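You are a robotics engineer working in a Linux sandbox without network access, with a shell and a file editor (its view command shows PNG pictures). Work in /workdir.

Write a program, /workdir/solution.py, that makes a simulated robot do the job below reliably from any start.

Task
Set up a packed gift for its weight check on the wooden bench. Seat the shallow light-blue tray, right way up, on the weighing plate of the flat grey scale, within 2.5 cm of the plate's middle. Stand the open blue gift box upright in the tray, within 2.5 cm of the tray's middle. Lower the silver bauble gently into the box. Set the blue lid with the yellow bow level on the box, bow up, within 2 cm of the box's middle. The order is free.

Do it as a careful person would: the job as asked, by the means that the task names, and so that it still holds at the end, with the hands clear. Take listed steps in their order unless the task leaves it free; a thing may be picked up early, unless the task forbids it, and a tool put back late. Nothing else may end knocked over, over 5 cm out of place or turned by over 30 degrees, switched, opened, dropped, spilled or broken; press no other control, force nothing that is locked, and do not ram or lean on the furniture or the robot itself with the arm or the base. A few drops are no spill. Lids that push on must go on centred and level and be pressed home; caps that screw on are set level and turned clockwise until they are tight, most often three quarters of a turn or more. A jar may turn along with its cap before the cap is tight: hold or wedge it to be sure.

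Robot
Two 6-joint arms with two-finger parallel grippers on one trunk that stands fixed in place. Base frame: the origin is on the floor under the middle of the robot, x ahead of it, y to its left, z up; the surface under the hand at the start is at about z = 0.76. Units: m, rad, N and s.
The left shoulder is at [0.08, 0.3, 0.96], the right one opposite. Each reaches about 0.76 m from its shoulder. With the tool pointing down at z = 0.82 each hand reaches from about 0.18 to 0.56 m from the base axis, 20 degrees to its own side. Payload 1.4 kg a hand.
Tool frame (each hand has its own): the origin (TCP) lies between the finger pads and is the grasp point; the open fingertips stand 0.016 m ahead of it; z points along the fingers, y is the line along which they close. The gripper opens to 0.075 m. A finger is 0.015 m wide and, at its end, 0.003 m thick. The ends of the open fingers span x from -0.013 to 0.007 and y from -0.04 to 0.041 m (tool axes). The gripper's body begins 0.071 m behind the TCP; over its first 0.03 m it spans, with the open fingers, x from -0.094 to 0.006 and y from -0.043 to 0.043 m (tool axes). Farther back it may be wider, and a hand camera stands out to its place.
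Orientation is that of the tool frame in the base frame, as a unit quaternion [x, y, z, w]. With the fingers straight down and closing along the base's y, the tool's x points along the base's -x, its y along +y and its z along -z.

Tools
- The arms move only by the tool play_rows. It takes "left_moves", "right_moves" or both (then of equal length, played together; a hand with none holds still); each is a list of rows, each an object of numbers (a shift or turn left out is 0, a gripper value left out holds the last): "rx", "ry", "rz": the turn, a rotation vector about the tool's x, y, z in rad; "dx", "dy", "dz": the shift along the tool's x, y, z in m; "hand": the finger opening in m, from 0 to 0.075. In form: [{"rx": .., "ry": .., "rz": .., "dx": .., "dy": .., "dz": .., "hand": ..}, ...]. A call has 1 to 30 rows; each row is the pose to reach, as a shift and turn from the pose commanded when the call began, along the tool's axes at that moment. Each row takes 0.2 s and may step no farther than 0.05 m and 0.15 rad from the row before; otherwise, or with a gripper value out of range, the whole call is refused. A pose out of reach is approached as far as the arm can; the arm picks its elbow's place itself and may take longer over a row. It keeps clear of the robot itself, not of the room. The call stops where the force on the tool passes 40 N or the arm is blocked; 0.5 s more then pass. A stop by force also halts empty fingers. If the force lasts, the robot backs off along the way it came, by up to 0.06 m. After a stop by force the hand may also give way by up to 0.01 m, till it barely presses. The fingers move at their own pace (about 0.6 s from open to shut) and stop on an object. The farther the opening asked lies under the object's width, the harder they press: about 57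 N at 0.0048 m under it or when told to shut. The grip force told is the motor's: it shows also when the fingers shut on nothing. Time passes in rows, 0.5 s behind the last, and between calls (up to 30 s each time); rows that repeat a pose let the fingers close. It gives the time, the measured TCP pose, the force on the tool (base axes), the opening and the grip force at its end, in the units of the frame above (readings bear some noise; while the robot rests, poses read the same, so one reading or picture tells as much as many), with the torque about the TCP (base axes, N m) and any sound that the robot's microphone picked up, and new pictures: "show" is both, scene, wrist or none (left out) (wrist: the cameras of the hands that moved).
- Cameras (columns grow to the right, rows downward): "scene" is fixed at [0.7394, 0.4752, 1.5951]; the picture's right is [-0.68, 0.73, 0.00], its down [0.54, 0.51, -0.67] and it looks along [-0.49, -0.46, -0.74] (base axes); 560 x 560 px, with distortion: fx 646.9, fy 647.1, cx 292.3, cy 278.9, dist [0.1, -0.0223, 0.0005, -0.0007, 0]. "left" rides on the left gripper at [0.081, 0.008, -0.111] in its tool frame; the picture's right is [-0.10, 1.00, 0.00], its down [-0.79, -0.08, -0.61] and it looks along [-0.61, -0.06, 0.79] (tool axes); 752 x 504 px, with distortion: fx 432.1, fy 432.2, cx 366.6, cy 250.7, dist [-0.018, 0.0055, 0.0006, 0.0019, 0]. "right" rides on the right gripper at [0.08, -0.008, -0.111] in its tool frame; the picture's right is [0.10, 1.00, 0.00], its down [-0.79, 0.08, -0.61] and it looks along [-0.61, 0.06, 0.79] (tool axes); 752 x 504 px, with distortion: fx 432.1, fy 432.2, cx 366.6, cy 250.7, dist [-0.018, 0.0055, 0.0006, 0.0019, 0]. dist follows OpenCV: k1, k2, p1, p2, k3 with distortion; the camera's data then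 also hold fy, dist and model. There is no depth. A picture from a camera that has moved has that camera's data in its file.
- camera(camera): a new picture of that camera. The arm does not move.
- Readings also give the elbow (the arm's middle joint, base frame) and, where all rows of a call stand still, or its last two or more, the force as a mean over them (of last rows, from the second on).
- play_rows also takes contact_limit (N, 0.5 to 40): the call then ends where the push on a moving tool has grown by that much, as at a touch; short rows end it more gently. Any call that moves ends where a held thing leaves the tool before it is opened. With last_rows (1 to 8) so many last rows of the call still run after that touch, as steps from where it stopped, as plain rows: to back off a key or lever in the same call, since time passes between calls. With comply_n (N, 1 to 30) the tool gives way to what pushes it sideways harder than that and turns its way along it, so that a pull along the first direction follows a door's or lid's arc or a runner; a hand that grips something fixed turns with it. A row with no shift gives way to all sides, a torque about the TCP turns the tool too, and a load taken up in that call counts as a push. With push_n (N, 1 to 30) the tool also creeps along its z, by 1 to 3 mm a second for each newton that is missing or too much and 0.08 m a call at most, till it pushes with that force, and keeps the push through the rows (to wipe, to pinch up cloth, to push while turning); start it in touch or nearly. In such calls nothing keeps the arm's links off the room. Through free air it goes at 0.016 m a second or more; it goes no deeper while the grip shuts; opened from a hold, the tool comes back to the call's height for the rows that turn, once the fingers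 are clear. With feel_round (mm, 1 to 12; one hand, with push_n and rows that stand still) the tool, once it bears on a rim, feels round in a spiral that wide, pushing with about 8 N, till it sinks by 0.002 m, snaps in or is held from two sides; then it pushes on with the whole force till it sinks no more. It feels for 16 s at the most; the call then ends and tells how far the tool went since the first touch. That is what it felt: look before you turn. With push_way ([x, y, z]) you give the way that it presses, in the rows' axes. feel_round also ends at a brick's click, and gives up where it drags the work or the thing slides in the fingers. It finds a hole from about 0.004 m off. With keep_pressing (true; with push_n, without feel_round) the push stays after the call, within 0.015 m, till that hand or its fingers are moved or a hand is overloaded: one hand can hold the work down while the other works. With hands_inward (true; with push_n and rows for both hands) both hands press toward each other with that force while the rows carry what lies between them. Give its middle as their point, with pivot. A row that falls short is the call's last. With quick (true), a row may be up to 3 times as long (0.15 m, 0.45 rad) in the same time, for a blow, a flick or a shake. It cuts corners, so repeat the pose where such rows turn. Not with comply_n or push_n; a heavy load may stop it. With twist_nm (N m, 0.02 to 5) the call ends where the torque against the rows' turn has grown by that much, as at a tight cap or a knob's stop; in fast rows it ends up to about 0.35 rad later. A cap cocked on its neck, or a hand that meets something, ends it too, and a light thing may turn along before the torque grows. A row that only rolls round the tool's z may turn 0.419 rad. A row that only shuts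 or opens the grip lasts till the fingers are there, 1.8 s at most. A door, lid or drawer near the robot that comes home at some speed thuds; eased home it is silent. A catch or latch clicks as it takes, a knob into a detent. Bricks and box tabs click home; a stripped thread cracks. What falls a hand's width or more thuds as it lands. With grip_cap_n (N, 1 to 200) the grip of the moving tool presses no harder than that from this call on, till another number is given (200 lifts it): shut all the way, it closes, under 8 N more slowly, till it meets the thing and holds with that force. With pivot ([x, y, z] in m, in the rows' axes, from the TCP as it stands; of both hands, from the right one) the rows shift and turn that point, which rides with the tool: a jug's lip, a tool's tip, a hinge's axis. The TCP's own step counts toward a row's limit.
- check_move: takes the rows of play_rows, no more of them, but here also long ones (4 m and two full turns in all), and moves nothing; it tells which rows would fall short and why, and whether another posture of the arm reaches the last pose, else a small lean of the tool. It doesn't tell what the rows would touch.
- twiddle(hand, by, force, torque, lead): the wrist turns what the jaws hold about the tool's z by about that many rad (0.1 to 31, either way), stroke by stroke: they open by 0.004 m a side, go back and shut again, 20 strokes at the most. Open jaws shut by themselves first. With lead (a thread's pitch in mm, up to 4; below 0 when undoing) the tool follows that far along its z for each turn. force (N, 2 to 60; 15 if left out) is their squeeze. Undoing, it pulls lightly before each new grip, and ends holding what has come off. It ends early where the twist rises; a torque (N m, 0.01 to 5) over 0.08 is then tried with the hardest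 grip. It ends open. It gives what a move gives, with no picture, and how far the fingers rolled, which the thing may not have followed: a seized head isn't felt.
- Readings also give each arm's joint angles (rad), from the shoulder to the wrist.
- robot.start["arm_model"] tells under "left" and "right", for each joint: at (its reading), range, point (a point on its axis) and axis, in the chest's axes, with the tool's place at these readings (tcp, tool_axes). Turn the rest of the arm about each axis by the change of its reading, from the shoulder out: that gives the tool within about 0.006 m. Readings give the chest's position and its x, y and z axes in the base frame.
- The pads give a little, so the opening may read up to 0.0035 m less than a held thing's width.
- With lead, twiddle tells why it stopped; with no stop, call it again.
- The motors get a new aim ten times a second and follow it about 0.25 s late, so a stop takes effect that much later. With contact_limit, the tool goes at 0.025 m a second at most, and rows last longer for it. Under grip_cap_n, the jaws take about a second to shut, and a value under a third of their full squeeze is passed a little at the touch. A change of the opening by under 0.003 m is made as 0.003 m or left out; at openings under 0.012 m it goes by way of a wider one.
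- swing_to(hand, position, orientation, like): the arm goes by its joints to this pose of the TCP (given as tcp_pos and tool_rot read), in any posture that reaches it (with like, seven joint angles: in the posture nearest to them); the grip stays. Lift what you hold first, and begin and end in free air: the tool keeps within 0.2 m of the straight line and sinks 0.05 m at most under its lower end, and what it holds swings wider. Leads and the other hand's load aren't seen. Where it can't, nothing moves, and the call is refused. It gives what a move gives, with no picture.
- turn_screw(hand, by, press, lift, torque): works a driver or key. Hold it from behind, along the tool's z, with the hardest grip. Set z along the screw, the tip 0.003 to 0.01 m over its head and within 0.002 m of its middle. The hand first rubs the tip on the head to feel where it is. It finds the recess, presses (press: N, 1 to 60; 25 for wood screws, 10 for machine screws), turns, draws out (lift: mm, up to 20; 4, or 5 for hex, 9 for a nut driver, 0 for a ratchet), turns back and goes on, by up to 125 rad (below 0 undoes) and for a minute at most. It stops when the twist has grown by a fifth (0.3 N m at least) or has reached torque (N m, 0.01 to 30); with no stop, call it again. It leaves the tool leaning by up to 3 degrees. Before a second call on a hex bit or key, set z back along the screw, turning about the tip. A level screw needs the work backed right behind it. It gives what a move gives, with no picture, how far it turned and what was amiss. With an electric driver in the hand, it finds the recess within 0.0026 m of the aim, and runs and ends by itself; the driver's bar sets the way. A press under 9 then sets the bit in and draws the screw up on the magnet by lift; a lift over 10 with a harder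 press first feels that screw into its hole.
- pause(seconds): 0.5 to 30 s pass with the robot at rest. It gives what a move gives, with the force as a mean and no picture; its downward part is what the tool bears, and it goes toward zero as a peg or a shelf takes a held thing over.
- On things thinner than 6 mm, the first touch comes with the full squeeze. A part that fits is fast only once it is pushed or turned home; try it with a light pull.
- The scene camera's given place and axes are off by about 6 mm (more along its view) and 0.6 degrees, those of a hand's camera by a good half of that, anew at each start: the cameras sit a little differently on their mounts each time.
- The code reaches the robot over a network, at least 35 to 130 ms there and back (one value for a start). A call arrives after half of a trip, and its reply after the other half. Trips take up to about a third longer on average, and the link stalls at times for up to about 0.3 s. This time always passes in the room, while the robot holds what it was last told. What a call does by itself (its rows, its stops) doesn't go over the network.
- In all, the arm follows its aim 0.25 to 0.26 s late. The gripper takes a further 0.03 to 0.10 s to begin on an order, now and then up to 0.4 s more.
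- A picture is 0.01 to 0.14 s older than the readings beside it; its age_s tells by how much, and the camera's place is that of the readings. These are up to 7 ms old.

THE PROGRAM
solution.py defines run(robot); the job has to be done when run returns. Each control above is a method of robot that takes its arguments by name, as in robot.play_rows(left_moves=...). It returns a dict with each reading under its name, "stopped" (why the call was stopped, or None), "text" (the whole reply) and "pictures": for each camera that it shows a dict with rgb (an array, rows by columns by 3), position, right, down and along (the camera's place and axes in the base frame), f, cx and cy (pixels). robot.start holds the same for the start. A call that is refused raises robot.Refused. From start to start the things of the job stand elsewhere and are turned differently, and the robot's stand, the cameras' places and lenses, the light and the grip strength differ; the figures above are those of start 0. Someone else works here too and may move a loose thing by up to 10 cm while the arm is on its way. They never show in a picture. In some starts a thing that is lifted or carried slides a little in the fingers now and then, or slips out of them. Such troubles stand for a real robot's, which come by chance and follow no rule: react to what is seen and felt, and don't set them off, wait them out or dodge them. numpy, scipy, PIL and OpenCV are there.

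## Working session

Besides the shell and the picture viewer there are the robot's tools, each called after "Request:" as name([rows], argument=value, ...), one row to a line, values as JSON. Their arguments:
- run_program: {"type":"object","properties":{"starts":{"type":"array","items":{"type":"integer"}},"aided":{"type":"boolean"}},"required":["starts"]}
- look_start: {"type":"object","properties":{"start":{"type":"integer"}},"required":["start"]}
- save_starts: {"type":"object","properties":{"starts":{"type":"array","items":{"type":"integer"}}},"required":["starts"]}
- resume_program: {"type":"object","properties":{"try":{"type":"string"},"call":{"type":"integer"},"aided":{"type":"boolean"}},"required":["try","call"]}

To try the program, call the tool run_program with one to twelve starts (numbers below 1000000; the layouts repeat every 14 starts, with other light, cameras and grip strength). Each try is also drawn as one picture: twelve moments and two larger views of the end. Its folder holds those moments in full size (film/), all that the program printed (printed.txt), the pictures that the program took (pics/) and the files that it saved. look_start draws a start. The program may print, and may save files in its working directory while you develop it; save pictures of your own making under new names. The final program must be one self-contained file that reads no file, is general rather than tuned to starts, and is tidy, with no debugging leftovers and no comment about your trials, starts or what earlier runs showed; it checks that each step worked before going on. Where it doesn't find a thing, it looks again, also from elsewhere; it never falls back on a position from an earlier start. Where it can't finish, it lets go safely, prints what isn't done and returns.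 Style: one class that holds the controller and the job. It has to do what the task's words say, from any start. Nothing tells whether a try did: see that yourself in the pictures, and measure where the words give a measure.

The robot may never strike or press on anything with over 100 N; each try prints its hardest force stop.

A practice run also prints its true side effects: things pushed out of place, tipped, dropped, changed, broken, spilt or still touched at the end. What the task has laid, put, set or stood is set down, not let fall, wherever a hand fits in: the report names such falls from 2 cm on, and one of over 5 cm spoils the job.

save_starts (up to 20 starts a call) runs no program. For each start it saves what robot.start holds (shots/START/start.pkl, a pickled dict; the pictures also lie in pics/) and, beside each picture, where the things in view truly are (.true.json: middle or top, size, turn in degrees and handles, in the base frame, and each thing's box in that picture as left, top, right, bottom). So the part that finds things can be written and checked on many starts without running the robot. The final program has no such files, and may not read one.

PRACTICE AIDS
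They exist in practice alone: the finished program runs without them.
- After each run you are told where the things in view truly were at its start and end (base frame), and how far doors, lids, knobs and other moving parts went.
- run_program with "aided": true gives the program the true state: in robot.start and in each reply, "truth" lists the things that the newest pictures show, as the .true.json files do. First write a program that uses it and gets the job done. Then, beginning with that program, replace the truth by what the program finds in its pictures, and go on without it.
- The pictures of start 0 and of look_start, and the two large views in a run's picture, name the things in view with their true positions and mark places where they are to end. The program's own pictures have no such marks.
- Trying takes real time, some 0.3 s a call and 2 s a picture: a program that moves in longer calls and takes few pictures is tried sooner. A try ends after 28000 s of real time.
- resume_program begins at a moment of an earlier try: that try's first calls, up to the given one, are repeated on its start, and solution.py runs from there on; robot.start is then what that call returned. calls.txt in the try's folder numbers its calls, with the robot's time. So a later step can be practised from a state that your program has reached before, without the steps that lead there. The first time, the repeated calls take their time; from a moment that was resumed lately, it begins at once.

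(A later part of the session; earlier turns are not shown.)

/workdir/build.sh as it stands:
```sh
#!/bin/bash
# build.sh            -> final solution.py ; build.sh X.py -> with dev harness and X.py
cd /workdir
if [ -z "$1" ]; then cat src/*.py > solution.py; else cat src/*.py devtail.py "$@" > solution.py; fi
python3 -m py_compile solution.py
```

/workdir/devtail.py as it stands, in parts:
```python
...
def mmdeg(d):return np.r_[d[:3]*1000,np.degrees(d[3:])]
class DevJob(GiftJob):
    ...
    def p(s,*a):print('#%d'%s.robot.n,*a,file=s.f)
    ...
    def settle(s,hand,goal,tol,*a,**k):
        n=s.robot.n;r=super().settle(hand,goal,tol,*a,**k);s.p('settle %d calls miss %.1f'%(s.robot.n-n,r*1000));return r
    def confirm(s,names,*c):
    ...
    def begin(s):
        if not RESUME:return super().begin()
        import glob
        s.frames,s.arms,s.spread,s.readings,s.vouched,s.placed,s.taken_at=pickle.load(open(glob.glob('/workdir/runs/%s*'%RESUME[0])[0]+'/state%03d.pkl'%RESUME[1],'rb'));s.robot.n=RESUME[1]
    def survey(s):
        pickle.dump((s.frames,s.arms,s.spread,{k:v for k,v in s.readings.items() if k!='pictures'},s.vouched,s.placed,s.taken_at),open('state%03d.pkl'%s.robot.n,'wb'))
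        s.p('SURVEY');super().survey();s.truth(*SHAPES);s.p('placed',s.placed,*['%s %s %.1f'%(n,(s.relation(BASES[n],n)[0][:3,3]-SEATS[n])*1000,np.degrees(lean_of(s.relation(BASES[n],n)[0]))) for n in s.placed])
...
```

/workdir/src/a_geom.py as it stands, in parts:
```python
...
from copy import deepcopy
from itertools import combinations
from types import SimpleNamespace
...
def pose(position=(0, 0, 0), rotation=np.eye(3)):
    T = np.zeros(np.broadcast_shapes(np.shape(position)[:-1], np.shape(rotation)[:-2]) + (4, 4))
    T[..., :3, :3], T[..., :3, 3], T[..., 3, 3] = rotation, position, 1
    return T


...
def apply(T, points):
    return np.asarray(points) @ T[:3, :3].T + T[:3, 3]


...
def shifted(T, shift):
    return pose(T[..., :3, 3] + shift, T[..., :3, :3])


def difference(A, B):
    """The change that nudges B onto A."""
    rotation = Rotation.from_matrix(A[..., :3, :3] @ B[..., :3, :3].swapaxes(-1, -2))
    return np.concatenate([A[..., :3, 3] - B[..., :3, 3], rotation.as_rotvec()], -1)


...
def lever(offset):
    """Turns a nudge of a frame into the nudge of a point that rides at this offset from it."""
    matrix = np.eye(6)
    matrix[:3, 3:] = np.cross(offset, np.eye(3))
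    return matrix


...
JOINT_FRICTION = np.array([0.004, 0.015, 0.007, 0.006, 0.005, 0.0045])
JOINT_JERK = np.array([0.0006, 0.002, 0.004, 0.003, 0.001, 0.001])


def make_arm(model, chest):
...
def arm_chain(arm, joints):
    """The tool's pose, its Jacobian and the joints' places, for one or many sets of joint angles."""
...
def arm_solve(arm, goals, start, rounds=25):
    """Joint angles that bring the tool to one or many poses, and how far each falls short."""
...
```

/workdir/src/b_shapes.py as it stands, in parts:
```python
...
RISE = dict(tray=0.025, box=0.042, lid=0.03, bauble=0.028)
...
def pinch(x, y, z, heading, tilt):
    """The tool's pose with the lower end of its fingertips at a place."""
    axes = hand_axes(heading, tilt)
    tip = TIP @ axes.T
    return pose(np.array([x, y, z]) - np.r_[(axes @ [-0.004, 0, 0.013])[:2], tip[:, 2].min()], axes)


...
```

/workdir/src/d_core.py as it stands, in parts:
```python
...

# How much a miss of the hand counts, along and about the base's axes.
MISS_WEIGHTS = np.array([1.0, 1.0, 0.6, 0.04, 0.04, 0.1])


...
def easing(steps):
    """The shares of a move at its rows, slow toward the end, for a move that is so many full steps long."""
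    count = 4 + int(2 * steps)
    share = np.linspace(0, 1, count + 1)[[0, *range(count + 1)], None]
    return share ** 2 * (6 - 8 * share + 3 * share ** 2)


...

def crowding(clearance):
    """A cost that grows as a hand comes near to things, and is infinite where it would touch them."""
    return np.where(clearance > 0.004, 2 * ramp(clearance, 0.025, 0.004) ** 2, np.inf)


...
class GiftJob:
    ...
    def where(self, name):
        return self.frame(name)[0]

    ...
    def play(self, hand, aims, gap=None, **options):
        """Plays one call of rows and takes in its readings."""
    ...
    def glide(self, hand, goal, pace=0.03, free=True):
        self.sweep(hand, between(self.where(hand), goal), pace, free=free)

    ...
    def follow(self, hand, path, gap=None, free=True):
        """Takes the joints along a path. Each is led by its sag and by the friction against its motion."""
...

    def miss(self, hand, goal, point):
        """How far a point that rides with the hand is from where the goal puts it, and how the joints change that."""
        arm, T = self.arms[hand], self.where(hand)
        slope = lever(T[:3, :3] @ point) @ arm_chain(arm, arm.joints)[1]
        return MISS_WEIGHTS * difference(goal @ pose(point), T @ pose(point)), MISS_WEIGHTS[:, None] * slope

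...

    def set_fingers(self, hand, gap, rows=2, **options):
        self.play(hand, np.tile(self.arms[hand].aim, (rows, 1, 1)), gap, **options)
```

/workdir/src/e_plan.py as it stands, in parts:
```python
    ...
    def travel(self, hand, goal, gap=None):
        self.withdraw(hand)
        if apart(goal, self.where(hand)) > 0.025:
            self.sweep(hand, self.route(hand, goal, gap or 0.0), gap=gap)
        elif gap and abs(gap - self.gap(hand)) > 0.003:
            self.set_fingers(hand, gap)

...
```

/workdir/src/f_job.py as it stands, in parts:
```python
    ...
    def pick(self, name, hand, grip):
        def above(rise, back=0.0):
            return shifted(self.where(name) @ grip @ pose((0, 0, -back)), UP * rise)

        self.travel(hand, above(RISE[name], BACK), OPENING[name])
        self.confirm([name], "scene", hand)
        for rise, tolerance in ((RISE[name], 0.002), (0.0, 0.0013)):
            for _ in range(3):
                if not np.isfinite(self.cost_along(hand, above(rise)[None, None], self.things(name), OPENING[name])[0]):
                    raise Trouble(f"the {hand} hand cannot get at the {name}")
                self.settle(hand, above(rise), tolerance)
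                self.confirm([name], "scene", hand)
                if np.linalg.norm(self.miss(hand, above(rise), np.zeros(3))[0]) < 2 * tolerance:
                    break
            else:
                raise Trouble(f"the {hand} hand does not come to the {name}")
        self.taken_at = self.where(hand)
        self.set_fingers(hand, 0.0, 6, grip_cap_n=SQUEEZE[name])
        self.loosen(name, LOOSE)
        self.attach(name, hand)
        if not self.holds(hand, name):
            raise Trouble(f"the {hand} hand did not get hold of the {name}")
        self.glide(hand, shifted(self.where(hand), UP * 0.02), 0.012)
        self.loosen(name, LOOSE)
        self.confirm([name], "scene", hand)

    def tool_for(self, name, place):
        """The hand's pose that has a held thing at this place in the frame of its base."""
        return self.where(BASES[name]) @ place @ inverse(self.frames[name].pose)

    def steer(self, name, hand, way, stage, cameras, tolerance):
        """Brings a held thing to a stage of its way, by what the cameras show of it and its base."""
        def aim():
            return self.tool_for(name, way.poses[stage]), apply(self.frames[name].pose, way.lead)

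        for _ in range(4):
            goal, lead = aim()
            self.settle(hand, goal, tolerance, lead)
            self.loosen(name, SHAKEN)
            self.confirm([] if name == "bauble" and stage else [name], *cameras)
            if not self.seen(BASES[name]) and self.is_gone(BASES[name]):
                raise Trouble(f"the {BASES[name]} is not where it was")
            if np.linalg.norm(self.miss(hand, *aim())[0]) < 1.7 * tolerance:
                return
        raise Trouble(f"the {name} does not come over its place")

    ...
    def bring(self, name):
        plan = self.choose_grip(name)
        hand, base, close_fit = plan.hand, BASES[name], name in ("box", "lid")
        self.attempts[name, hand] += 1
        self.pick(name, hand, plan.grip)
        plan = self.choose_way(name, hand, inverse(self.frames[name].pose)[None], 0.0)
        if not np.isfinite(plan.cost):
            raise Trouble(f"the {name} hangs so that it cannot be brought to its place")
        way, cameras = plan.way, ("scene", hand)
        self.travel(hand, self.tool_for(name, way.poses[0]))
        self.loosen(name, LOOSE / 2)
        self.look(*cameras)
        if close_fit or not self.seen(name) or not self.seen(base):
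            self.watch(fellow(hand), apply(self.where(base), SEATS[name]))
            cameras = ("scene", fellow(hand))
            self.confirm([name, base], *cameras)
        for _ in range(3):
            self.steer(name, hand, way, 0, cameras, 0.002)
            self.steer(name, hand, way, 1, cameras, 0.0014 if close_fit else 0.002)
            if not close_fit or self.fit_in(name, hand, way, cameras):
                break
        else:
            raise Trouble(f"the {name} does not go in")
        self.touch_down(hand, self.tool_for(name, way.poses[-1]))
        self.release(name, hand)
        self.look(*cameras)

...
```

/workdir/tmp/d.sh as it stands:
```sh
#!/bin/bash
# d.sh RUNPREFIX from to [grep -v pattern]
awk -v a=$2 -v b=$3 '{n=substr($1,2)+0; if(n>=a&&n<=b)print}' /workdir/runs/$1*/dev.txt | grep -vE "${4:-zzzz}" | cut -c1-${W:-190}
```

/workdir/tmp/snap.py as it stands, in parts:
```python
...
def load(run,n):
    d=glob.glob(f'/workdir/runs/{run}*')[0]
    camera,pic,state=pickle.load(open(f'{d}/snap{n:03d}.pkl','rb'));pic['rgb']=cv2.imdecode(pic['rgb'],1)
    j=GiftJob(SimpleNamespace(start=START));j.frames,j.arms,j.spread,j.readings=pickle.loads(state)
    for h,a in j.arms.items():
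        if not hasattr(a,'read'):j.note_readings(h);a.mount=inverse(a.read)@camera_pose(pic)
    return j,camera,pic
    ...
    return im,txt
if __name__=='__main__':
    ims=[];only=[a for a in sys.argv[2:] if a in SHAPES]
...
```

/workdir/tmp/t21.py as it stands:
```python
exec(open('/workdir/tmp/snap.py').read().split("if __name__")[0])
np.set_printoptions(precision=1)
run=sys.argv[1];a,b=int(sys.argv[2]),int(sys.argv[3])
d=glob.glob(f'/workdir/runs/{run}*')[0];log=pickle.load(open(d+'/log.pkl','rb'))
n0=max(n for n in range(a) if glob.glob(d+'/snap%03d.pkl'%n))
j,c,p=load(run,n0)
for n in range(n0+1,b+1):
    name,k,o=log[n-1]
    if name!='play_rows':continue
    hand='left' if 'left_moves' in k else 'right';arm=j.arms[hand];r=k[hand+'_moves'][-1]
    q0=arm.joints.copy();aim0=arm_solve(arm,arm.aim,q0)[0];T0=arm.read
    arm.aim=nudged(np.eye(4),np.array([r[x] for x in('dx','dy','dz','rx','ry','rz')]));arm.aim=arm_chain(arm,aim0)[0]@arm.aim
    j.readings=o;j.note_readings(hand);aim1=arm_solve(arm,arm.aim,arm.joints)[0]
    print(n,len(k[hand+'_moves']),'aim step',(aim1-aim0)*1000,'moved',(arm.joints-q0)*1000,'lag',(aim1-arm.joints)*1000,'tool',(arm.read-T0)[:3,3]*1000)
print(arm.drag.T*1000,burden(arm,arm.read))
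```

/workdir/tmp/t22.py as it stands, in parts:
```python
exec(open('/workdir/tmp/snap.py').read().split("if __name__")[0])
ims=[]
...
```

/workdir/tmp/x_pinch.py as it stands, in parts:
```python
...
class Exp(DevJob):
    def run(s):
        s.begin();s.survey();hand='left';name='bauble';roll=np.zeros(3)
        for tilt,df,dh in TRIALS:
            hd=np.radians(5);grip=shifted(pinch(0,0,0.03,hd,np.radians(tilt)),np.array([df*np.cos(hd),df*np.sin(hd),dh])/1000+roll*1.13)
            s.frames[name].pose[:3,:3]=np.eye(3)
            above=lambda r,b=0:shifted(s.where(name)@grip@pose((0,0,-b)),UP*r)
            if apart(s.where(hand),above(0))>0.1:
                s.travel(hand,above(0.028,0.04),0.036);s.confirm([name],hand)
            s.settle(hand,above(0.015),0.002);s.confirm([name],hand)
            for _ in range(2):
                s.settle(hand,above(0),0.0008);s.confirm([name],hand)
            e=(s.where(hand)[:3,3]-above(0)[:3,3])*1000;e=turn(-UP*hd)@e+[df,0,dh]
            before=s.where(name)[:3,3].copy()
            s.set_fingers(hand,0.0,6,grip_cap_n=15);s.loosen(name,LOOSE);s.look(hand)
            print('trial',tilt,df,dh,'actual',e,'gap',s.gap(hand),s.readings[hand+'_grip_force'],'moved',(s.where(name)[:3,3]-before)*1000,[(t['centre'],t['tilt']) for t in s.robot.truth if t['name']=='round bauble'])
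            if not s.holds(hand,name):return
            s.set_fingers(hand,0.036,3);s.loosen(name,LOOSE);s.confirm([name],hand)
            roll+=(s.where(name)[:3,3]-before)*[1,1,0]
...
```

View /workdir/tmp/a.png

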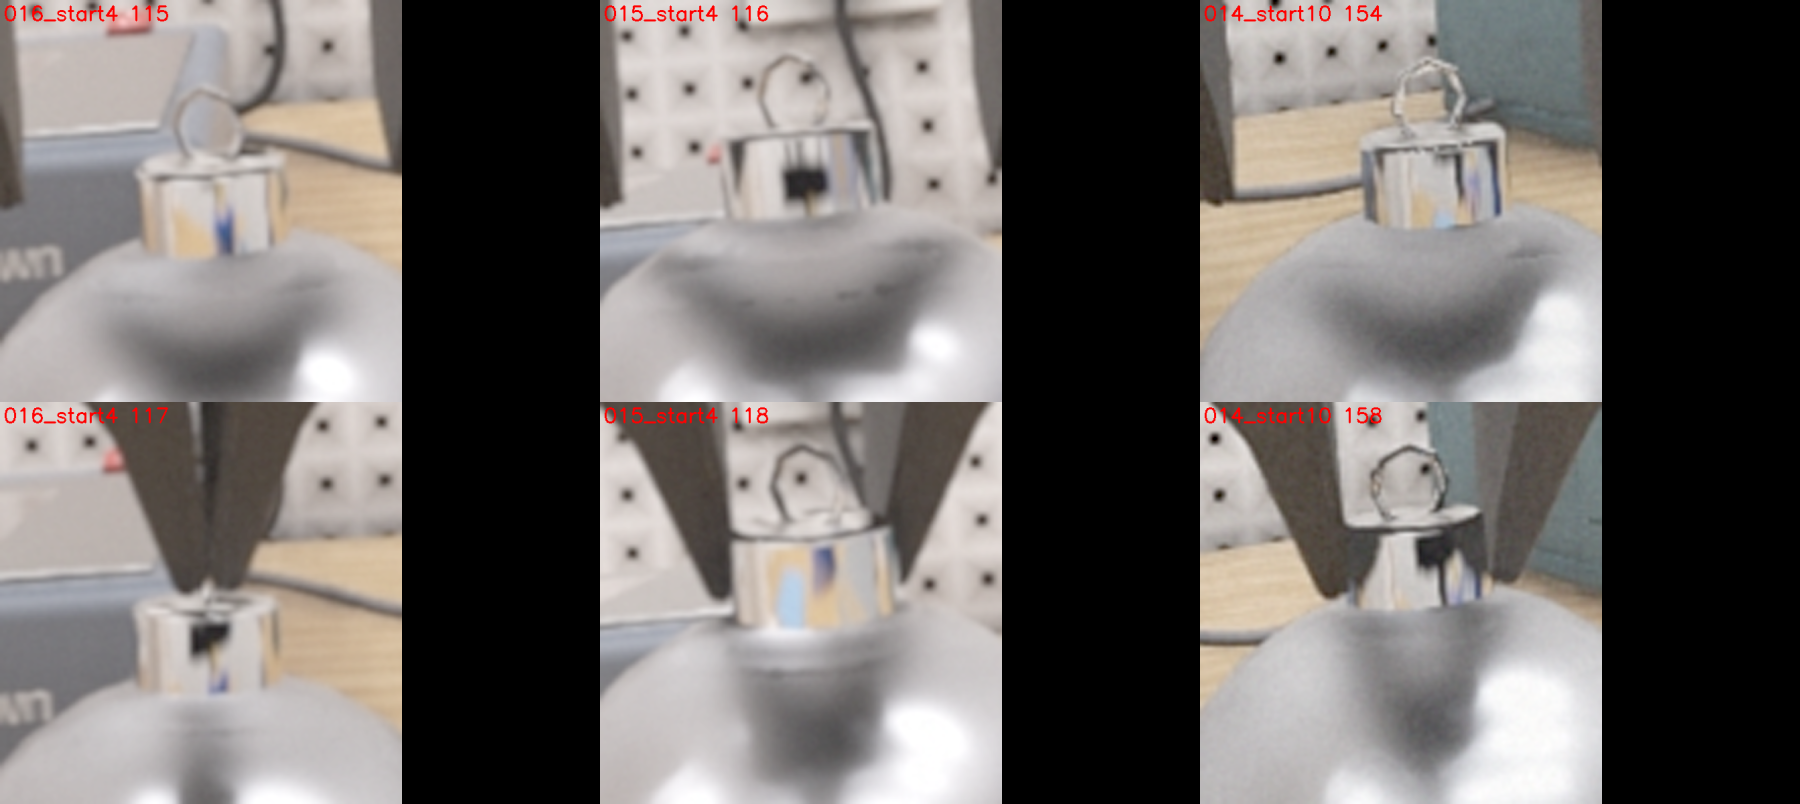

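```bash
cd /workdir && cp -r src tmp/src_bak3 && python3 - <<'E'
import re
def sub(path,old,new,count=1):
    s=open(path).read();assert old in s,(path,old);open(path,'w').write(s.replace(old,new) if count==0 else s.replace(old,new,count))
sub('src/a_geom.py','from itertools import combinations','from itertools import combinations, product')
sub('src/a_geom.py','JOINT_JERK = np.array([0.0006, 0.002, 0.004, 0.003, 0.001, 0.001])\n','JOINT_JERK = np.array([0.0006, 0.002, 0.004, 0.003, 0.001, 0.001])\nJOINT_JUMP = np.array([0.002, 0.01, 0.009, 0.0035, 0.003, 0.004])\n')
sub('src/d_core.py','''# How much a miss of the hand counts, along and about the base's axes.
MISS_WEIGHTS = np.array([1.0, 1.0, 0.6, 0.04, 0.04, 0.1])
''','''# How far the hand may miss its goal, along and about the base's axes.
ROUGH, FINE = np.array([0.002, 0.002, 0.003, 0.05, 0.05, 0.02]), np.array([0.0014, 0.0014, 0.0018, 0.03, 0.03, 0.014])
ON_CAP = np.array([0.0018, 0.0018, 0.0008, 0.07, 0.07, 0.07])
''')
sub('src/d_core.py','''def crowding(clearance):''','''def small_step(error, slope):
    """A step of the joints that mends an error with as little of their sticking and jumping as can be; None if it is not small."""
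    slopes = slope * np.array(list(product((0, 1), repeat=6)))[:, None]
    steps = np.linalg.pinv(slopes) @ error
    left = np.linalg.norm(error - steps @ slope.T, axis=1)
    cost = np.where((left < 0.75) & (np.abs(steps).max(1) < 0.06), left ** 2 + np.sum((slopes * JOINT_JUMP) ** 2, (1, 2)), np.inf)
    return steps[cost.argmin()] if np.isfinite(cost.min()) else None


def crowding(clearance):''')
s=open('src/d_core.py').read()
a=s.index('    def miss(');b=s.index('    def set_fingers')
s=s[:a]+'''    def miss(self, hand, goal, tolerance, point=np.zeros(3)):
        """By how many tolerances a point that rides with the hand misses its goal, and how the joints change that."""
        arm, T = self.arms[hand], self.where(hand)
        slope = lever(T[:3, :3] @ point) @ arm_chain(arm, arm.joints)[1]
        return difference(goal @ pose(point), T @ pose(point)) / tolerance, slope / tolerance[:, None]

    def is_at(self, *target):
        return np.linalg.norm(self.miss(*target)[0]) < 1.6

    def settle(self, hand, goal, tolerance, point=np.zeros(3)):
        """Brings a point that rides with the hand to its goal."""
        for _ in range(7):
            error, slope = self.miss(hand, goal, tolerance, point)
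            if np.linalg.norm(error) < 1:
                break
            step = small_step(error, slope)
            if step is None:
                self.glide(hand, goal, 0.012)
            else:
                self.follow(hand, self.arms[hand].joints + step * easing(np.abs(step).max() / 0.02))

'''+s[b:]
open('src/d_core.py','w').write(s)
sub('src/f_job.py','((RISE[name], 0.002), (0.0, 0.0013))','((RISE[name], ROUGH), (0.0, ON_CAP if name == "bauble" else FINE))')
sub('src/f_job.py','if np.linalg.norm(self.miss(hand, above(rise), np.zeros(3))[0]) < 2 * tolerance:','if self.is_at(hand, above(rise), tolerance):')
sub('src/f_job.py','''            return self.tool_for(name, way.poses[stage]), apply(self.frames[name].pose, way.lead)''','''            return hand, self.tool_for(name, way.poses[stage]), tolerance, apply(self.frames[name].pose, way.lead)''')
sub('src/f_job.py','''            goal, lead = aim()
            self.settle(hand, goal, tolerance, lead)''','''            self.settle(*aim())''')
sub('src/f_job.py','if np.linalg.norm(self.miss(hand, *aim())[0]) < 1.7 * tolerance:','if self.is_at(*aim()):')
sub('src/f_job.py','''way, 0, cameras, 0.002)''','''way, 0, cameras, ROUGH)''')
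sub('src/f_job.py','''0.0014 if close_fit else 0.002)''','''FINE if close_fit else ROUGH)''')
sub('devtail.py',"r=super().settle(hand,goal,tol,*a,**k);s.p('settle %d calls miss %.1f'%(s.robot.n-n,r*1000));return r","super().settle(hand,goal,tol,*a,**k);e=s.miss(hand,goal,tol,*a)[0];s.p('settle %d calls miss %.1f'%(s.robot.n-n,np.linalg.norm(e)),mmdeg(e*tol))")
E
sed -i 's/^TRIALS=.*/TRIALS=[(49,2,0.5),(49,0,0.5),(49,-2,0.5),(49,3.5,0.5),(49,2,-0.7),(49,2,1.7),(49,5,0.5),(49,-4,0.5),(49,2,-1.7),(49,7,0.5),(49,-6,0.5)]/; s/above(0.015),0.002/above(0.015),ROUGH/; s/above(0),0.0008/above(0),ON_CAP*[0.6,0.6,0.7,1,1,1]/; s/grip_cap_n=15/grip_cap_n=7/; s/set_fingers(hand,0.0,6/set_fingers(hand,0.0,10/; s/before=s.where(name)\[:3,3\].copy()/before=s.where(name)[:3,3].copy();h0=s.where(hand)/; s/,\[(t\[.centre.\]/,"hand",(s.where(hand)-h0)[:3,3]*1000,[(t["centre"]/' tmp/x_pinch.py; ./build.sh tmp/x_pinch.py; grep -n "print('trial" tmp/x_pinch.py
```

```text
18:            print('trial',tilt,df,dh,'actual',e,'gap',s.gap(hand),s.readings[hand+'_grip_force'],'moved',(s.where(name)[:3,3]-before)*1000,"hand",(s.where(hand)-h0)[:3,3]*1000,[(t["centre"],t['tilt']) for t in s.robot.truth if t['name']=='round bauble'])
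```

Request:
resume_program(try="runs/014_start4", call=91, aided=true)

```text
start 4: the program ran to its end; ended at 339 s after 75 calls; force stops 0; side effects: none; picture: runs/017_start4/film.png
truly, at the start (base frame, m): weighing tray middle [0.504, 0.295, 0.766], turned -90.0 degrees; parcel scale pan top [0.658, -0.02, 0.778], turned -90.0 degrees; gift box middle [0.556, -0.221, 0.808], turned 19.0 degrees; weighing tray floor top [0.504, 0.295, 0.762], turned -90.0 degrees; round bauble middle [0.711, 0.164, 0.797], turned 55.0 degrees; gift box top [0.556, -0.221, 0.764], turned 19.0 degrees; box lid middle [0.421, 0.087, 0.786], turned -3.0 degrees; parcel scale tare button middle [0.554, -0.075, 0.779], slid to -0.0 (shut 0.0, open 0.002); tall glitter penguin middle [0.682, 0.351, 0.942], turned -98.0 degrees; stock card middle [0.625, -0.45, 0.76], turned -87.0 degrees; small glitter penguin middle [0.441, 0.63, 0.886], turned -90.0 degrees; ink pad middle [0.75, -0.38, 0.768], turned -90.0 degrees; parcel scale middle [0.64, -0.02, 0.769], turned -90.0 degrees
truly, at the end (base frame, m): weighing tray middle [0.653, -0.023, 0.784], turned -90.0 degrees; gift box middle [0.652, -0.022, 0.828], turned 0.0 degrees; round bauble middle [0.819, 0.206, 0.785], turned 52.0 degrees; box lid middle [0.421, 0.087, 0.786], turned -3.0 degrees; parcel scale middle [0.64, -0.02, 0.769], turned -90.0 degrees; tall glitter penguin middle [0.682, 0.351, 0.942], turned -98.0 degrees; top right bench drawer middle [0.57, 0.12, 0.629], slid to 0.0 (shut 0.0, open 0.42); parcel scale tare button middle [0.554, -0.075, 0.779], slid to -0.0 (shut 0.0, open 0.002); price checker middle [0.985, 0.298, 0.995], turned -90.0 degrees; printer switch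 middle [0.963, -0.04, 0.85], turned to 9.0 degrees (shut 9.0, open -9.0); data cable middle [1.034, 0.078, 0.764]; print key middle [0.963, -0.11, 0.849], slid to -0.0 (shut 0.0, open 0.002); ticket printer middle [1.01, -0.08, 0.804], turned -90.0 degrees; price checker switch middle [1.092, 0.205, 0.807], turned to 9.0 degrees (shut 9.0, open -9.0); middle right bench drawer middle [0.57, 0.12, 0.442], slid to 0.0 (shut 0.0, open 0.42); printer lid middle [1.053, -0.08, 0.854], turned to -0.0 degrees (shut 0.0, open 100.0)
truly, parts that move: parcel scale tare button slides from 0 (shut) to 2 (open) mm: -0 at the start, -0 to -0 on the way, -0 at the end; print key slides from 0 (shut) to 2 (open) mm: -0 at the start, -0 to -0 on the way, -0 at the end; printer switch turns from 9 (shut) to -9 (open) degrees: 9 at the start, 9 to 9 on the way, 9 at the end; turntable switch turns from 9 (shut) to -9 (open) degrees: 9 at the start, 9 to 9 on the way, 9 at the end; printer lid turns from 0 (shut) to 100 (open) degrees: -0 at the start, -0 to -0 on the way, -0 at the end; top right bench drawer slides from 0 (shut) to 420 (open) mm: 0 at the start, 0 to 0 on the way, 0 at the end; price checker switch turns from 9 (shut) to -9 (open) degrees: 9 at the start, 9 to 9 on the way, 9 at the end; middle right bench drawer slides from 0 (shut) to 420 (open) mm: 0 at the start, 0 to 0 on the way, 0 at the end
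trial 49 2 0.5 actual [2.2 0.4 1.4] gap 0.014 7.0 moved [ 0.4 -1.4 -0.3] hand [ 0.5 -0.3  1.7] [([0.711, 0.163, 0.797], 2)]
trial 49 0 0.5 actual [0.9 0.9 3.6] gap 0.0137 8.8 moved [-0.2 -1.   0.3] hand [ 0.1 -0.2  0.5] [([0.711, 0.162, 0.798], 1)]
trial 49 -2 0.5 actual [-2.7 -0.3  0.7] gap 0.0 0.0 moved [-0.  0. -0.] hand [0.4 0.9 2. ] [([0.819, 0.206, 0.785], 132)]
```

```bash
cd /workdir && W=200 tmp/d.sh 017_start4 99 200 "truth|look"; python3 - <<'E'
exec(open('/workdir/tmp/snap.py').read().split("if __name__")[0])
ims=[]
log=open('/workdir/runs/017_start4/dev.txt').read().splitlines()
cl=[int(l.split()[0][1:]) for l in log if 'grip_cap' in l]
for d in (-1,1):
  for n in cl:
    j,c,p=load('017_start4',n+d);im=p['rgb'][::-1,::-1,::-1]
    im=cv2.resize(im[260:380,325:445],None,fx=5,fy=5,interpolation=cv2.INTER_CUBIC);im=((im/255)**0.6*255).astype(np.uint8)
    cv2.putText(im,str(n+d),(5,30),0,1,(0,0,255),2);ims.append(im)
cv2.imwrite('/workdir/tmp/a.png',cv2.resize(np.vstack([np.hstack(ims[:3]),np.hstack(ims[3:])]),None,fx=0.7,fy=0.7))
E
```

```text
#100 glide left 439 to [678. 155. 890.] top 980 err [-0.4  1.4  3.5  0.4 -0.   0.2] F [-8.4, 2.2, -0.6] gap 0.0359
#102 glide left 53 to [708. 158. 851.] top 893 err [-2.4 -1.   0.3 -0.2  0.7 -0.1] F [-2.9, 1.1, 1.4] gap 0.0359
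#106 settle 5 calls miss 0.5 [-0.2  0.9 -0.4  0.2  0.1  0.1]
#114 settle 7 calls miss 3.4 [ 0.8 -0.4  1.8  1.4 -0.8  1.2]
#122 settle 7 calls miss 1.7 [ 0.1 -0.  -0.9  0.4  0.3  1.7]
#124 fingers left 0.0 {'grip_cap_n': 7} -> 0.014 7.0 
#126 fingers left 0.036 {} -> 0.036 0.0 
#130 settle 3 calls miss 1.0 [ 1.6 -0.8  0.6  0.4 -0.5 -0.3]
#138 settle 7 calls miss 15.2 [-1.7  0.3 -8.5 -0.1  2.7 -0.9]
#146 settle 7 calls miss 5.7 [-0.7 -1.7 -3.   0.8  3.2  0.5]
#148 fingers left 0.0 {'grip_cap_n': 7} -> 0.0137 8.8 
#150 fingers left 0.036 {} -> 0.0358 0.1 
#152 glide left 13 to [704. 152. 850.] top 850 err [ 0.1 -0.3  5.2 -0.3 -0.3  0.2] F [-2.0, 0.6, -0.3] gap 0.0358
#154 settle 3 calls miss 0.9 [ 0.3  0.4 -2.3  0.5  0.6  0.3]
#161 settle 6 calls miss 0.9 [ 0.9 -0.3  0.1  0.7  0.5  0.7]
#163 settle 1 calls miss 0.8 [ 0.7 -0.2 -0.1  1.1  0.7 -0.1]
#165 fingers left 0.0 {'grip_cap_n': 7} -> 0.0 0.0 
```

View /workdir/tmp/a.png

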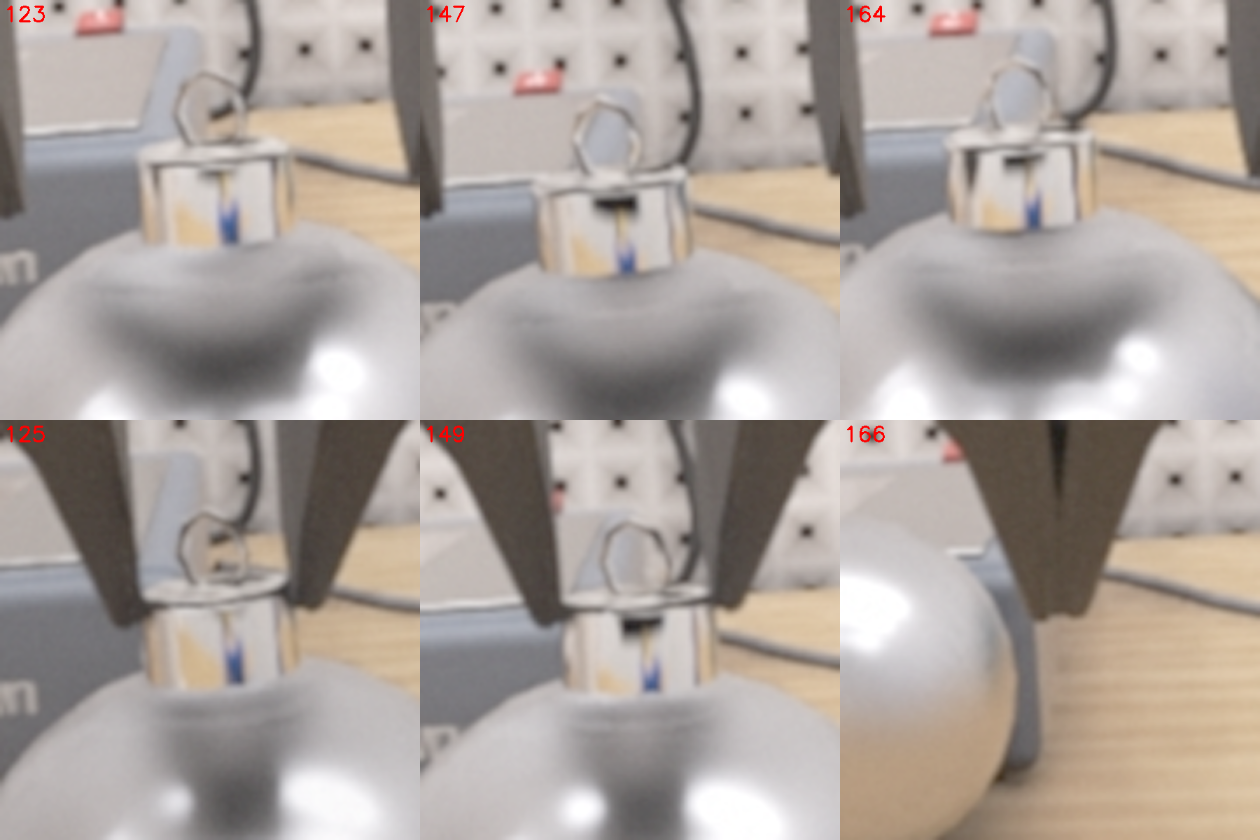

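```bash
cd /workdir && sed -i 's/name,k,o=log\[n-1\]/name,k,o=log[n-1-off]/; s/^n0=/off=0\nn0=/' tmp/t21.py && python3 - <<'E'
import pickle,numpy as np,glob
np.set_printoptions(precision=1,suppress=True,linewidth=200)
for d in sorted(glob.glob('/workdir/runs/01[2-7]*')):
    try:log=pickle.load(open(d+'/log.pkl','rb'))
    except Exception:print(d,'nolog');continue
    last=None
    for n,(name,k,o) in enumerate(log,1):
        if name=='play_rows':
            hand='left' if 'left_moves' in k else 'right'
            if 'grip_cap_n' in k and last:
                print(d[-12:],n,hand,k['grip_cap_n'],'dpos',(np.array(o[hand+'_tcp_pos'])-last[hand+'_tcp_pos'])*1000,'dq',(np.array(o[hand+'_joint angles'])-last[hand+'_joint angles'])*1000,o[hand+'_finger_gap'])
            last=o
E
```

```text
s/012_start2 21 left 25 dpos [-1.3  0.  -0.8] dq [ 0.  0.  0.  4. -2. -2.  0.] 0.001
s/012_start2 61 right 25 dpos [-1.1 -0.2 -2.6] dq [ 4.  7.  0.  5. -5.  9.  0.] 0.0024
s/012_start2 108 left 15 dpos [ 0.   0.1 -0.4] dq [ 0.  2.  0.  0. -2.  0.  0.] 0.0136
s/012_start2 146 right 25 dpos [-0.6  0.1 -0.2] dq [1. 0. 0. 0. 2. 2. 0.] 0.0175
/013_start10 30 left 25 dpos [-0.8  0.4 -1.6] dq [ 0.  4.  0.  3. -6.  2.  0.] 0.001
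/013_start10 87 right 25 dpos [ 0.4 -0.4 -1.4] dq [ 0.  0.  0.  7. -9.  0.  0.] 0.001
/013_start10 129 right 25 dpos [0.  0.6 0.1] dq [0. 0. 0. 2. 0. 0. 2.] 0.001
/013_start10 157 right 25 dpos [ 0.1 -0.1  0.1] dq [ 0.  0.  0.  0.  0.  0. -3.] 0.001
/013_start10 198 right 25 dpos [0.2 0.  0. ] dq [ 0.  2.  0.  0. -2.  0. -2.] 0.001
s/013_start4 23 left 25 dpos [-0.6  0.  -1.2] dq [  0.   2.   0.   5. -10.   0.  -2.] 0.001
s/013_start4 45 left 25 dpos [-0.1  0.2 -0.2] dq [0. 0. 0. 0. 0. 2. 2.] 0.0008
s/013_start4 68 left 25 dpos [-0.1 -0.1 -0.1] dq [0. 2. 0. 0. 0. 0. 2.] 0.0008
s/013_start4 91 left 25 dpos [ 0.2  0.1 -1. ] dq [  0.   4.   0.   5. -12.   0.   0.] 0.0008
s/013_start4 115 left 25 dpos [ 0.2 -0.2  0.2] dq [ 0.  0.  0.  0.  0. -2. -1.] 0.0008
s/013_start4 138 left 25 dpos [-1.3  0.1 -1.5] dq [0. 2. 0. 0. 7. 5. 4.] 0.001
s/013_start4 162 left 25 dpos [ 0.2 -0.4  0.2] dq [ 0. -2.  0.  0.  0. -5. -2.] 0.0008
s/013_start5 17 left 25 dpos [0.3 0.4 0.3] dq [ 0.  0.  0. -1.  2.  0.  0.] 0.0008
s/013_start5 55 right 25 dpos [-0.3 -0.1 -0.7] dq [0. 0. 0. 0. 0. 2. 0.] 0.0027
s/013_start5 107 left 15 dpos [ 0.6  0.3 -1.4] dq [-2.  3.  0.  0. -6.  0.  2.] 0.0137
s/013_start5 145 left 25 dpos [ 0.4 -0.3  0.2] dq [-2.  0.  0.  0.  0. -4.  3.] 0.0171
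s/013_start6 30 left 25 dpos [-0.8 -0.3 -0.4] dq [ 0.  0.  0.  4. -3.  0.  2.] 0.0009
s/013_start6 68 right 25 dpos [-1.1 -0.6 -2.2] dq [  0.   0.   0.  11. -12.   5.   0.] 0.0026
s/013_start6 112 right 25 dpos [-0.7  0.1 -1.6] dq [ 0.  2.  0.  4. -3.  2.  4.] 0.0024
s/013_start6 164 right 15 dpos [-0.3  0.8 -0.4] dq [ 2.  0.  0.  4. -4. -2.  0.] 0.0
s/013_start6 181 left 15 dpos [-0.3  0.2 -1.7] dq [ 0.  3.  0.  2. -4.  0.  0.] 0.0134
s/013_start6 216 left 25 dpos [-0.3  1.4 -2.3] dq [ -5.   0.   0.  10.  -8. -10.  -3.] 0.0174
s/013_start9 24 left 25 dpos [1.7 0.5 1.5] dq [  0.   0.   0. -11.  12.   0.  -4.] 0.0009
s/013_start9 62 left 25 dpos [-0.9 -0.3 -0.9] dq [ 0.  0.  0.  5. -4.  0.  0.] 0.0012
s/013_start9 104 right 25 dpos [ 1.  -0.7  1.1] dq [ 0.  0.  0. -7.  7.  5.  3.] 0.0025
s/013_start9 154 left 15 dpos [-0.7 -0.3  1.4] dq [ 0.  0.  0. -8. 12. -3.  0.] 0.0136
s/013_start9 201 left 25 dpos [-0.3  0.7 -2.1] dq [-4.  3.  0.  1. -3. -7. -7.] 0.017
/014_start10 26 left 25 dpos [-0.4 -0.5 -0.4] dq [2. 0. 0. 0. 0. 1. 0.] 0.001
/014_start10 69 right 25 dpos [ 0.   0.  -0.1] dq [ 2.  0.  0.  0.  0.  0. -2.] 0.0026
/014_start10 155 left 15 dpos [ 0.4 -0.5 -1.9] dq [  0.   0.   0.  12. -17.  -1.  -2.] 0.0139
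/014_start10 195 right 25 dpos [-0.8  0.4 -0.7] dq [0. 0. 0. 0. 4. 0. 4.] 0.0175
s/014_start3 18 left 25 dpos [0.2 0.4 0.1] dq [-2.  0.  0.  0.  0. -2. -2.] 0.0009
s/014_start3 55 right 25 dpos [-0.5  0.7 -2.2] dq [-2.  5.  0.  4. -4. -8. -4.] 0.0025
s/014_start3 110 left 15 dpos [-0.8  0.5 -0.7] dq [ 0.  0.  0.  6. -4.  4.  0.] 0.0139
s/014_start3 144 right 25 dpos [-0.8 -0.4 -1.4] dq [ 0.  2.  0.  4. -7.  2.  9.] 0.0174
s/014_start4 15 left 25 dpos [ 0.9 -0.1 -0.1] dq [  0.   3.   0.   4. -10.   0.   0.] 0.0008
s/014_start4 57 right 25 dpos [ 0.8 -0.4  0.6] dq [ 1.  0.  0. -2.  5.  7.  0.] 0.0025
s/014_start4 113 left 15 dpos [-0.5 -0.1 -1. ] dq [ 0.  0.  0.  5. -3. -6. -4.] 0.0
/workdir/runs/015_start4 nolog
/workdir/runs/016_start4 nolog
/workdir/runs/017_start4 nolog
```

```bash
cd /workdir && cat > tmp/x_step.py <<'E'
RESUME=('014_start4',91)
class Exp(DevJob):
    def run(s):
        s.begin();s.survey();hand='left';name='bauble';arm=s.arms[hand]
        grip=pinch(0,0,0.03,np.radians(5),np.radians(53));s.frames[name].pose[:3,:3]=np.eye(3)
        s.travel(hand,shifted(s.where(name)@grip,[-0.01,-0.01,0.04]),0.036)
        q=[arm_solve(arm,arm.aim,arm.joints)[0]]
        def go(tag,step,rows,gap=None):
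            q0=arm.joints.copy();T0=arm.read
            path=q[0]+np.linspace(0,1,rows+1)[1:,None]*np.array(step)/1000;q[0]=path[-1]
            s.play(hand,arm_chain(arm,path)[0],gap)
            s.p(tag,rows,'step',np.array(step,float),'moved',(arm.joints-q0)*1000,'lag',(q[0]-arm.joints)*1000,'z %.1f'%((arm.read-T0)[2,3]*1000))
        Z=[0]*6
        go('hold',Z,2);go('hold',Z,6);go('shut',Z,6,0.014);go('open',Z,3,0.036);go('shut',Z,6,0.014);go('open',Z,3,0.036)
        for j in (2,3,1):
            for rows in (1,8):
                for a in (5,5,5,5,5,5,-5,-5,-5,-5,-5,-5,-5,-5,5,5):
                    go('j%d'%j,np.eye(6)[j]*a*(1.6 if j==1 else 1),rows)
                go('shut',Z,6,0.014);go('open',Z,3,0.036)
def run(robot):
    j=Exp(robot)
    try:j.run()
    except Exception:
        import traceback;print(traceback.format_exc()[-600:])
E
./build.sh tmp/x_step.py
```

```text
(no output)
```

Request:
resume_program(try="runs/014_start4", call=91)

```text
start 4: the program ran to its end; ended at 391 s after 123 calls; force stops 0; side effects: none; picture: runs/018_start4/film.png
truly, at the start (base frame, m): weighing tray middle [0.504, 0.295, 0.766], turned -90.0 degrees; parcel scale pan top [0.658, -0.02, 0.778], turned -90.0 degrees; gift box middle [0.556, -0.221, 0.808], turned 19.0 degrees; weighing tray floor top [0.504, 0.295, 0.762], turned -90.0 degrees; round bauble middle [0.711, 0.164, 0.797], turned 55.0 degrees; gift box top [0.556, -0.221, 0.764], turned 19.0 degrees; box lid middle [0.421, 0.087, 0.786], turned -3.0 degrees; parcel scale tare button middle [0.554, -0.075, 0.779], slid to -0.0 (shut 0.0, open 0.002); tall glitter penguin middle [0.682, 0.351, 0.942], turned -98.0 degrees; stock card middle [0.625, -0.45, 0.76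], turned -87.0 degrees; small glitter penguin middle [0.441, 0.63, 0.886], turned -90.0 degrees; ink pad middle [0.75, -0.38, 0.768], turned -90.0 degrees; parcel scale middle [0.64, -0.02, 0.769], turned -90.0 degrees
truly, at the end (base frame, m): weighing tray middle [0.653, -0.023, 0.784], turned -90.0 degrees; gift box middle [0.652, -0.022, 0.828], turned 0.0 degrees; round bauble middle [0.711, 0.164, 0.797], turned 55.0 degrees; box lid middle [0.421, 0.087, 0.786], turned -3.0 degrees; tall glitter penguin middle [0.682, 0.351, 0.942], turned -98.0 degrees; parcel scale middle [0.64, -0.02, 0.769], turned -90.0 degrees; top right bench drawer middle [0.57, 0.12, 0.629], slid to 0.0 (shut 0.0, open 0.42); parcel scale tare button middle [0.554, -0.075, 0.779], slid to -0.0 (shut 0.0, open 0.002); printer switch middle [0.963, -0.04, 0.85], turned to 9.0 degrees (shut 9.0, open -9.0); price checker middle [0.985, 0.298, 0.995], turned -90.0 degrees; data cable middle [1.034, 0.078, 0.764]; print key middle [0.963, -0.11, 0.849], slid to -0.0 (shut 0.0, open 0.002); ticket printer middle [1.01, -0.08, 0.804], turned -90.0 degrees; price checker switch middle [1.092, 0.205, 0.807], turned to 9.0 degrees (shut 9.0, open -9.0); printer lid middle [1.053, -0.08, 0.854], turned to -0.0 degrees (shut 0.0, open 100.0); middle right bench drawer middle [0.57, 0.12, 0.442], slid to 0.0 (shut 0.0, open 0.42)
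truly, parts that move: parcel scale tare button slides from 0 (shut) to 2 (open) mm: -0 at the start, -0 to -0 on the way, -0 at the end; print key slides from 0 (shut) to 2 (open) mm: -0 at the start, -0 to -0 on the way, -0 at the end; printer switch turns from 9 (shut) to -9 (open) degrees: 9 at the start, 9 to 9 on the way, 9 at the end; turntable switch turns from 9 (shut) to -9 (open) degrees: 9 at the start, 9 to 9 on the way, 9 at the end; printer lid turns from 0 (shut) to 100 (open) degrees: -0 at the start, -0 to -0 on the way, -0 at the end; top right bench drawer slides from 0 (shut) to 420 (open) mm: 0 at the start, 0 to 0 on the way, 0 at the end; price checker switch turns from 9 (shut) to -9 (open) degrees: 9 at the start, 9 to 9 on the way, 9 at the end; middle right bench drawer slides from 0 (shut) to 420 (open) mm: 0 at the start, 0 to 0 on the way, 0 at the end
```

```bash
cd /workdir && python3 - <<'E'
import re,glob
for l in open(glob.glob('runs/018*')[0]+'/dev.txt'):
    if ' step ' in l:
        t=l.split();a=[[float(x) for x in g.split()] for g in re.findall(r'\[(.*?)\]',l)]
        f=lambda v:' '.join('%3.0f'%x for x in v)
        print(t[1],t[2],'%2.0f'%sum(a[0]),'m',f(a[1][1:4]),'lag',f(a[2][1:4]),'z',t[-1])
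E
```

```text
hold 2  0 m  -0   0   0 lag  11  -3  -2 z 0.0
hold 6  0 m   0  -0  -1 lag  11  -3  -1 z 0.0
shut 6  0 m   5   2  -5 lag   6  -5   4 z -3.3
open 3  0 m  -2   3  -4 lag   7  -8   8 z 0.4
shut 6  0 m   0  -1   2 lag   7  -7   5 z -0.1
open 3  0 m   0  -2   5 lag   6  -5   1 z -0.2
j2 1  5 m  -1   2  -0 lag   8  -2   1 z -0.1
j2 1  5 m   0   0   1 lag   7   3   0 z -0.3
j2 1  5 m   3   7   5 lag   4   1  -5 z -5.2
j2 1  5 m  -3   7  -8 lag   7  -1   3 z 0.3
j2 1  5 m  -1   9  -4 lag   9  -4   7 z -2.1
j2 1  5 m  -1   8  -4 lag  10  -7  11 z -1.7
j2 1 -5 m   4 -16  18 lag   6   4  -8 z 1.3
j2 1 -5 m  -0   1  -1 lag   6  -2  -7 z -0.1
j2 1 -5 m  -1   0  -7 lag   7  -7   0 z 1.2
j2 1 -5 m   2 -10   5 lag   5  -2  -5 z 2.2
j2 1 -5 m  -0  -1  -9 lag   5  -6   4 z 1.8
j2 1 -5 m   3  -9   9 lag   2  -2  -6 z 0.0
j2 1 -5 m   0  -6  -0 lag   1  -1  -5 z 2.2
j2 1 -5 m   1  -5  -0 lag   0  -1  -5 z 1.3
j2 1  5 m  -2   3  -5 lag   2   1   0 z 0.6
j2 1  5 m   0   4   5 lag   2   2  -5 z -2.7
shut 6  0 m  -0  -0  -0 lag   2   2  -5 z 0.2
open 3  0 m  -1   1  -0 lag   2   1  -4 z 0.0
j2 8  5 m  -2  12  -8 lag   5  -7   4 z -2.0
j2 8  5 m  -1   9  -6 lag   6 -11  10 z -2.3
j2 8  5 m   2  -6  13 lag   4  -0  -3 z -0.9
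j2 8  5 m  -3  10  -7 lag   6  -5   4 z -1.3
j2 8  5 m   2  -5   9 lag   4   5  -5 z -0.7
j2 8  5 m  -3  23 -16 lag   7 -13  11 z -4.7
j2 8 -5 m   3  -9   6 lag   4  -9   5 z 0.8
j2 8 -5 m   0 -10   7 lag   4  -4  -2 z 3.1
j2 8 -5 m   3 -13   7 lag   2   4  -9 z 2.2
j2 8 -5 m  -2   4 -13 lag   4  -5   4 z 1.7
j2 8 -5 m   3  -7   4 lag   1  -4   0 z 0.2
j2 8 -5 m   2 -16  10 lag  -1   8 -10 z 3.7
j2 8 -5 m  -3   6 -14 lag   2  -3   4 z 1.4
j2 8 -5 m   3 -12   9 lag  -2   3  -5 z 1.1
j2 8  5 m  -2   4  -3 lag   0   4  -2 z 0.1
j2 8  5 m  -3  18 -10 lag   3  -8   8 z -4.0
shut 6  0 m   0  -0   0 lag   3  -8   8 z 0.0
open 3  0 m   1  -1   1 lag   2  -7   6 z -0.1
j3 1  5 m  -1  10  -3 lag   3 -17  14 z -2.9
j3 1  5 m   1  -3   8 lag   2 -14  12 z -0.6
j3 1  5 m  -2   3  -1 lag   4 -17  18 z 0.1
j3 1  5 m   2 -12  20 lag   1  -5   3 z 0.4
j3 1  5 m  -2   2  -1 lag   3  -7   9 z 0.3
j3 1  5 m   3  -9  18 lag   0   2  -4 z -0.7
j3 1 -5 m  -0  -4  -6 lag   0   6  -3 z 2.9
j3 1 -5 m   1  -1   1 lag  -0   8  -9 z -0.1
j3 1 -5 m  -0   8 -14 lag   0   0   0 z -0.9
j3 1 -5 m  -1  -7   0 lag   1   8  -5 z 3.3
j3 1 -5 m   2  -3   2 lag  -2  11 -12 z -0.4
j3 1 -5 m  -1   4 -12 lag  -0   7  -4 z 1.1
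j3 1 -5 m   1  -2   2 lag  -2  10 -11 z 0.0
j3 1 -5 m  -1   7 -14 lag  -1   2  -2 z -0.4
j3 1  5 m  -3   6  -4 lag   2  -3   7 z 0.2
j3 1  5 m   2  -5  13 lag  -0   2  -1 z -1.4
shut 6  0 m  -1   3  -2 lag   1  -1   0 z 0.0
open 3  0 m   1  -2   1 lag   0   1  -1 z 0.0
j3 8  5 m  -2   3  -2 lag   2  -2   6 z 0.0
j3 8  5 m   2  -1  10 lag  -0  -2   1 z -2.5
j3 8  5 m  -2   6  -2 lag   2  -7   9 z -0.3
j3 8  5 m   3 -10  16 lag  -1   3  -3 z -0.2
j3 8  5 m  -2   6  -3 lag   1  -3   6 z -0.8
j3 8  5 m   3 -15  20 lag  -2  11 -10 z 1.3
j3 8 -5 m   2  -3   2 lag  -3  14 -16 z 0.0
j3 8 -5 m  -2   7 -14 lag  -2   7  -8 z 0.0
j3 8 -5 m  -2   6 -13 lag   0   1   0 z 0.5
j3 8 -5 m   2  -6   3 lag  -2   6  -8 z 0.1
j3 8 -5 m  -0   4 -12 lag  -2   2  -2 z 0.4
j3 8 -5 m  -2   3 -10 lag   0  -1   4 z 1.6
j3 8 -5 m   1  -3   2 lag  -1   2  -3 z 0.2
j3 8 -5 m  -1   2  -7 lag   0  -0  -1 z 0.8
j3 8  5 m  -1   3  -2 lag   1  -3   6 z -0.4
j3 8  5 m   0  -3  11 lag   0  -0   0 z -0.9
shut 6  0 m   1  -2   2 lag  -1   2  -2 z -0.1
open 3  0 m   0  -0  -0 lag  -1   2  -2 z 0.0
j1 1  8 m   2  -3   6 lag   5   6  -7 z -0.8
j1 1  8 m   2  -0  -2 lag  11   6  -5 z -1.2
j1 1  8 m   3   4  -7 lag  15   2   2 z -2.5
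j1 1  8 m   7   2  -0 lag  16  -0   2 z -5.3
j1 1  8 m  14  -1   2 lag  10   0   0 z -9.0
j1 1  8 m  10  -6   5 lag   8   7  -5 z -4.5
j1 1 -8 m  -2   6  -7 lag   2   0   2 z 0.1
j1 1 -8 m   1  -4  11 lag  -7   4  -8 z -0.7
j1 1 -8 m  -0  -0  -2 lag -14   4  -6 z 0.5
j1 1 -8 m   1  -3   2 lag -23   7  -8 z 0.5
j1 1 -8 m  -2  -3   2 lag -28  10 -10 z 2.6
j1 1 -8 m -14   4  -8 lag -22   6  -2 z 8.5
j1 1 -8 m  -9   3  -3 lag -21   4   0 z 5.2
j1 1 -8 m  -1  -5   9 lag -28   9  -9 z 1.1
j1 1  8 m  -1   1  -1 lag -19   8  -8 z 0.1
j1 1  8 m  -0   6  -6 lag -11   2  -2 z -1.0
shut 6  0 m   1  -4   5 lag -12   6  -7 z 0.3
open 3  0 m   2 -12   7 lag -14  18 -14 z 2.6
j1 8  8 m  -5  16 -12 lag  -1   2  -2 z -1.7
j1 8  8 m   2  -2   3 lag   5   4  -5 z -1.2
j1 8  8 m   0   0  -2 lag  12   4  -3 z -0.1
j1 8  8 m  11   3  -2 lag  10   0  -1 z -7.7
j1 8  8 m   6  -1   2 lag  12   1  -3 z -3.8
j1 8  8 m   6   1  -7 lag  14  -0   4 z -3.2
j1 8 -8 m   3  -4   4 lag   3   4  -0 z -1.0
j1 8 -8 m  -0  -7   6 lag  -5  11  -6 z 2.3
j1 8 -8 m  -0   0  -3 lag -13  11  -2 z 0.6
j1 8 -8 m  -4  10  -9 lag -16   1   6 z 0.1
j1 8 -8 m   3 -15  17 lag -27  16 -10 z 1.6
j1 8 -8 m -10   9  -6 lag -25   7  -4 z 3.7
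j1 8 -8 m -12  -1  -2 lag -21   8  -2 z 8.2
j1 8 -8 m   1 -13  10 lag -30  20 -13 z 2.8
j1 8  8 m  -4  13 -10 lag -18   7  -3 z -1.0
j1 8  8 m   0   7  -2 lag -10   0  -1 z -2.7
shut 6  0 m   0  -5   6 lag -11   6  -7 z 0.9
open 3  0 m   2 -11   7 lag -13  17 -13 z 2.1
```

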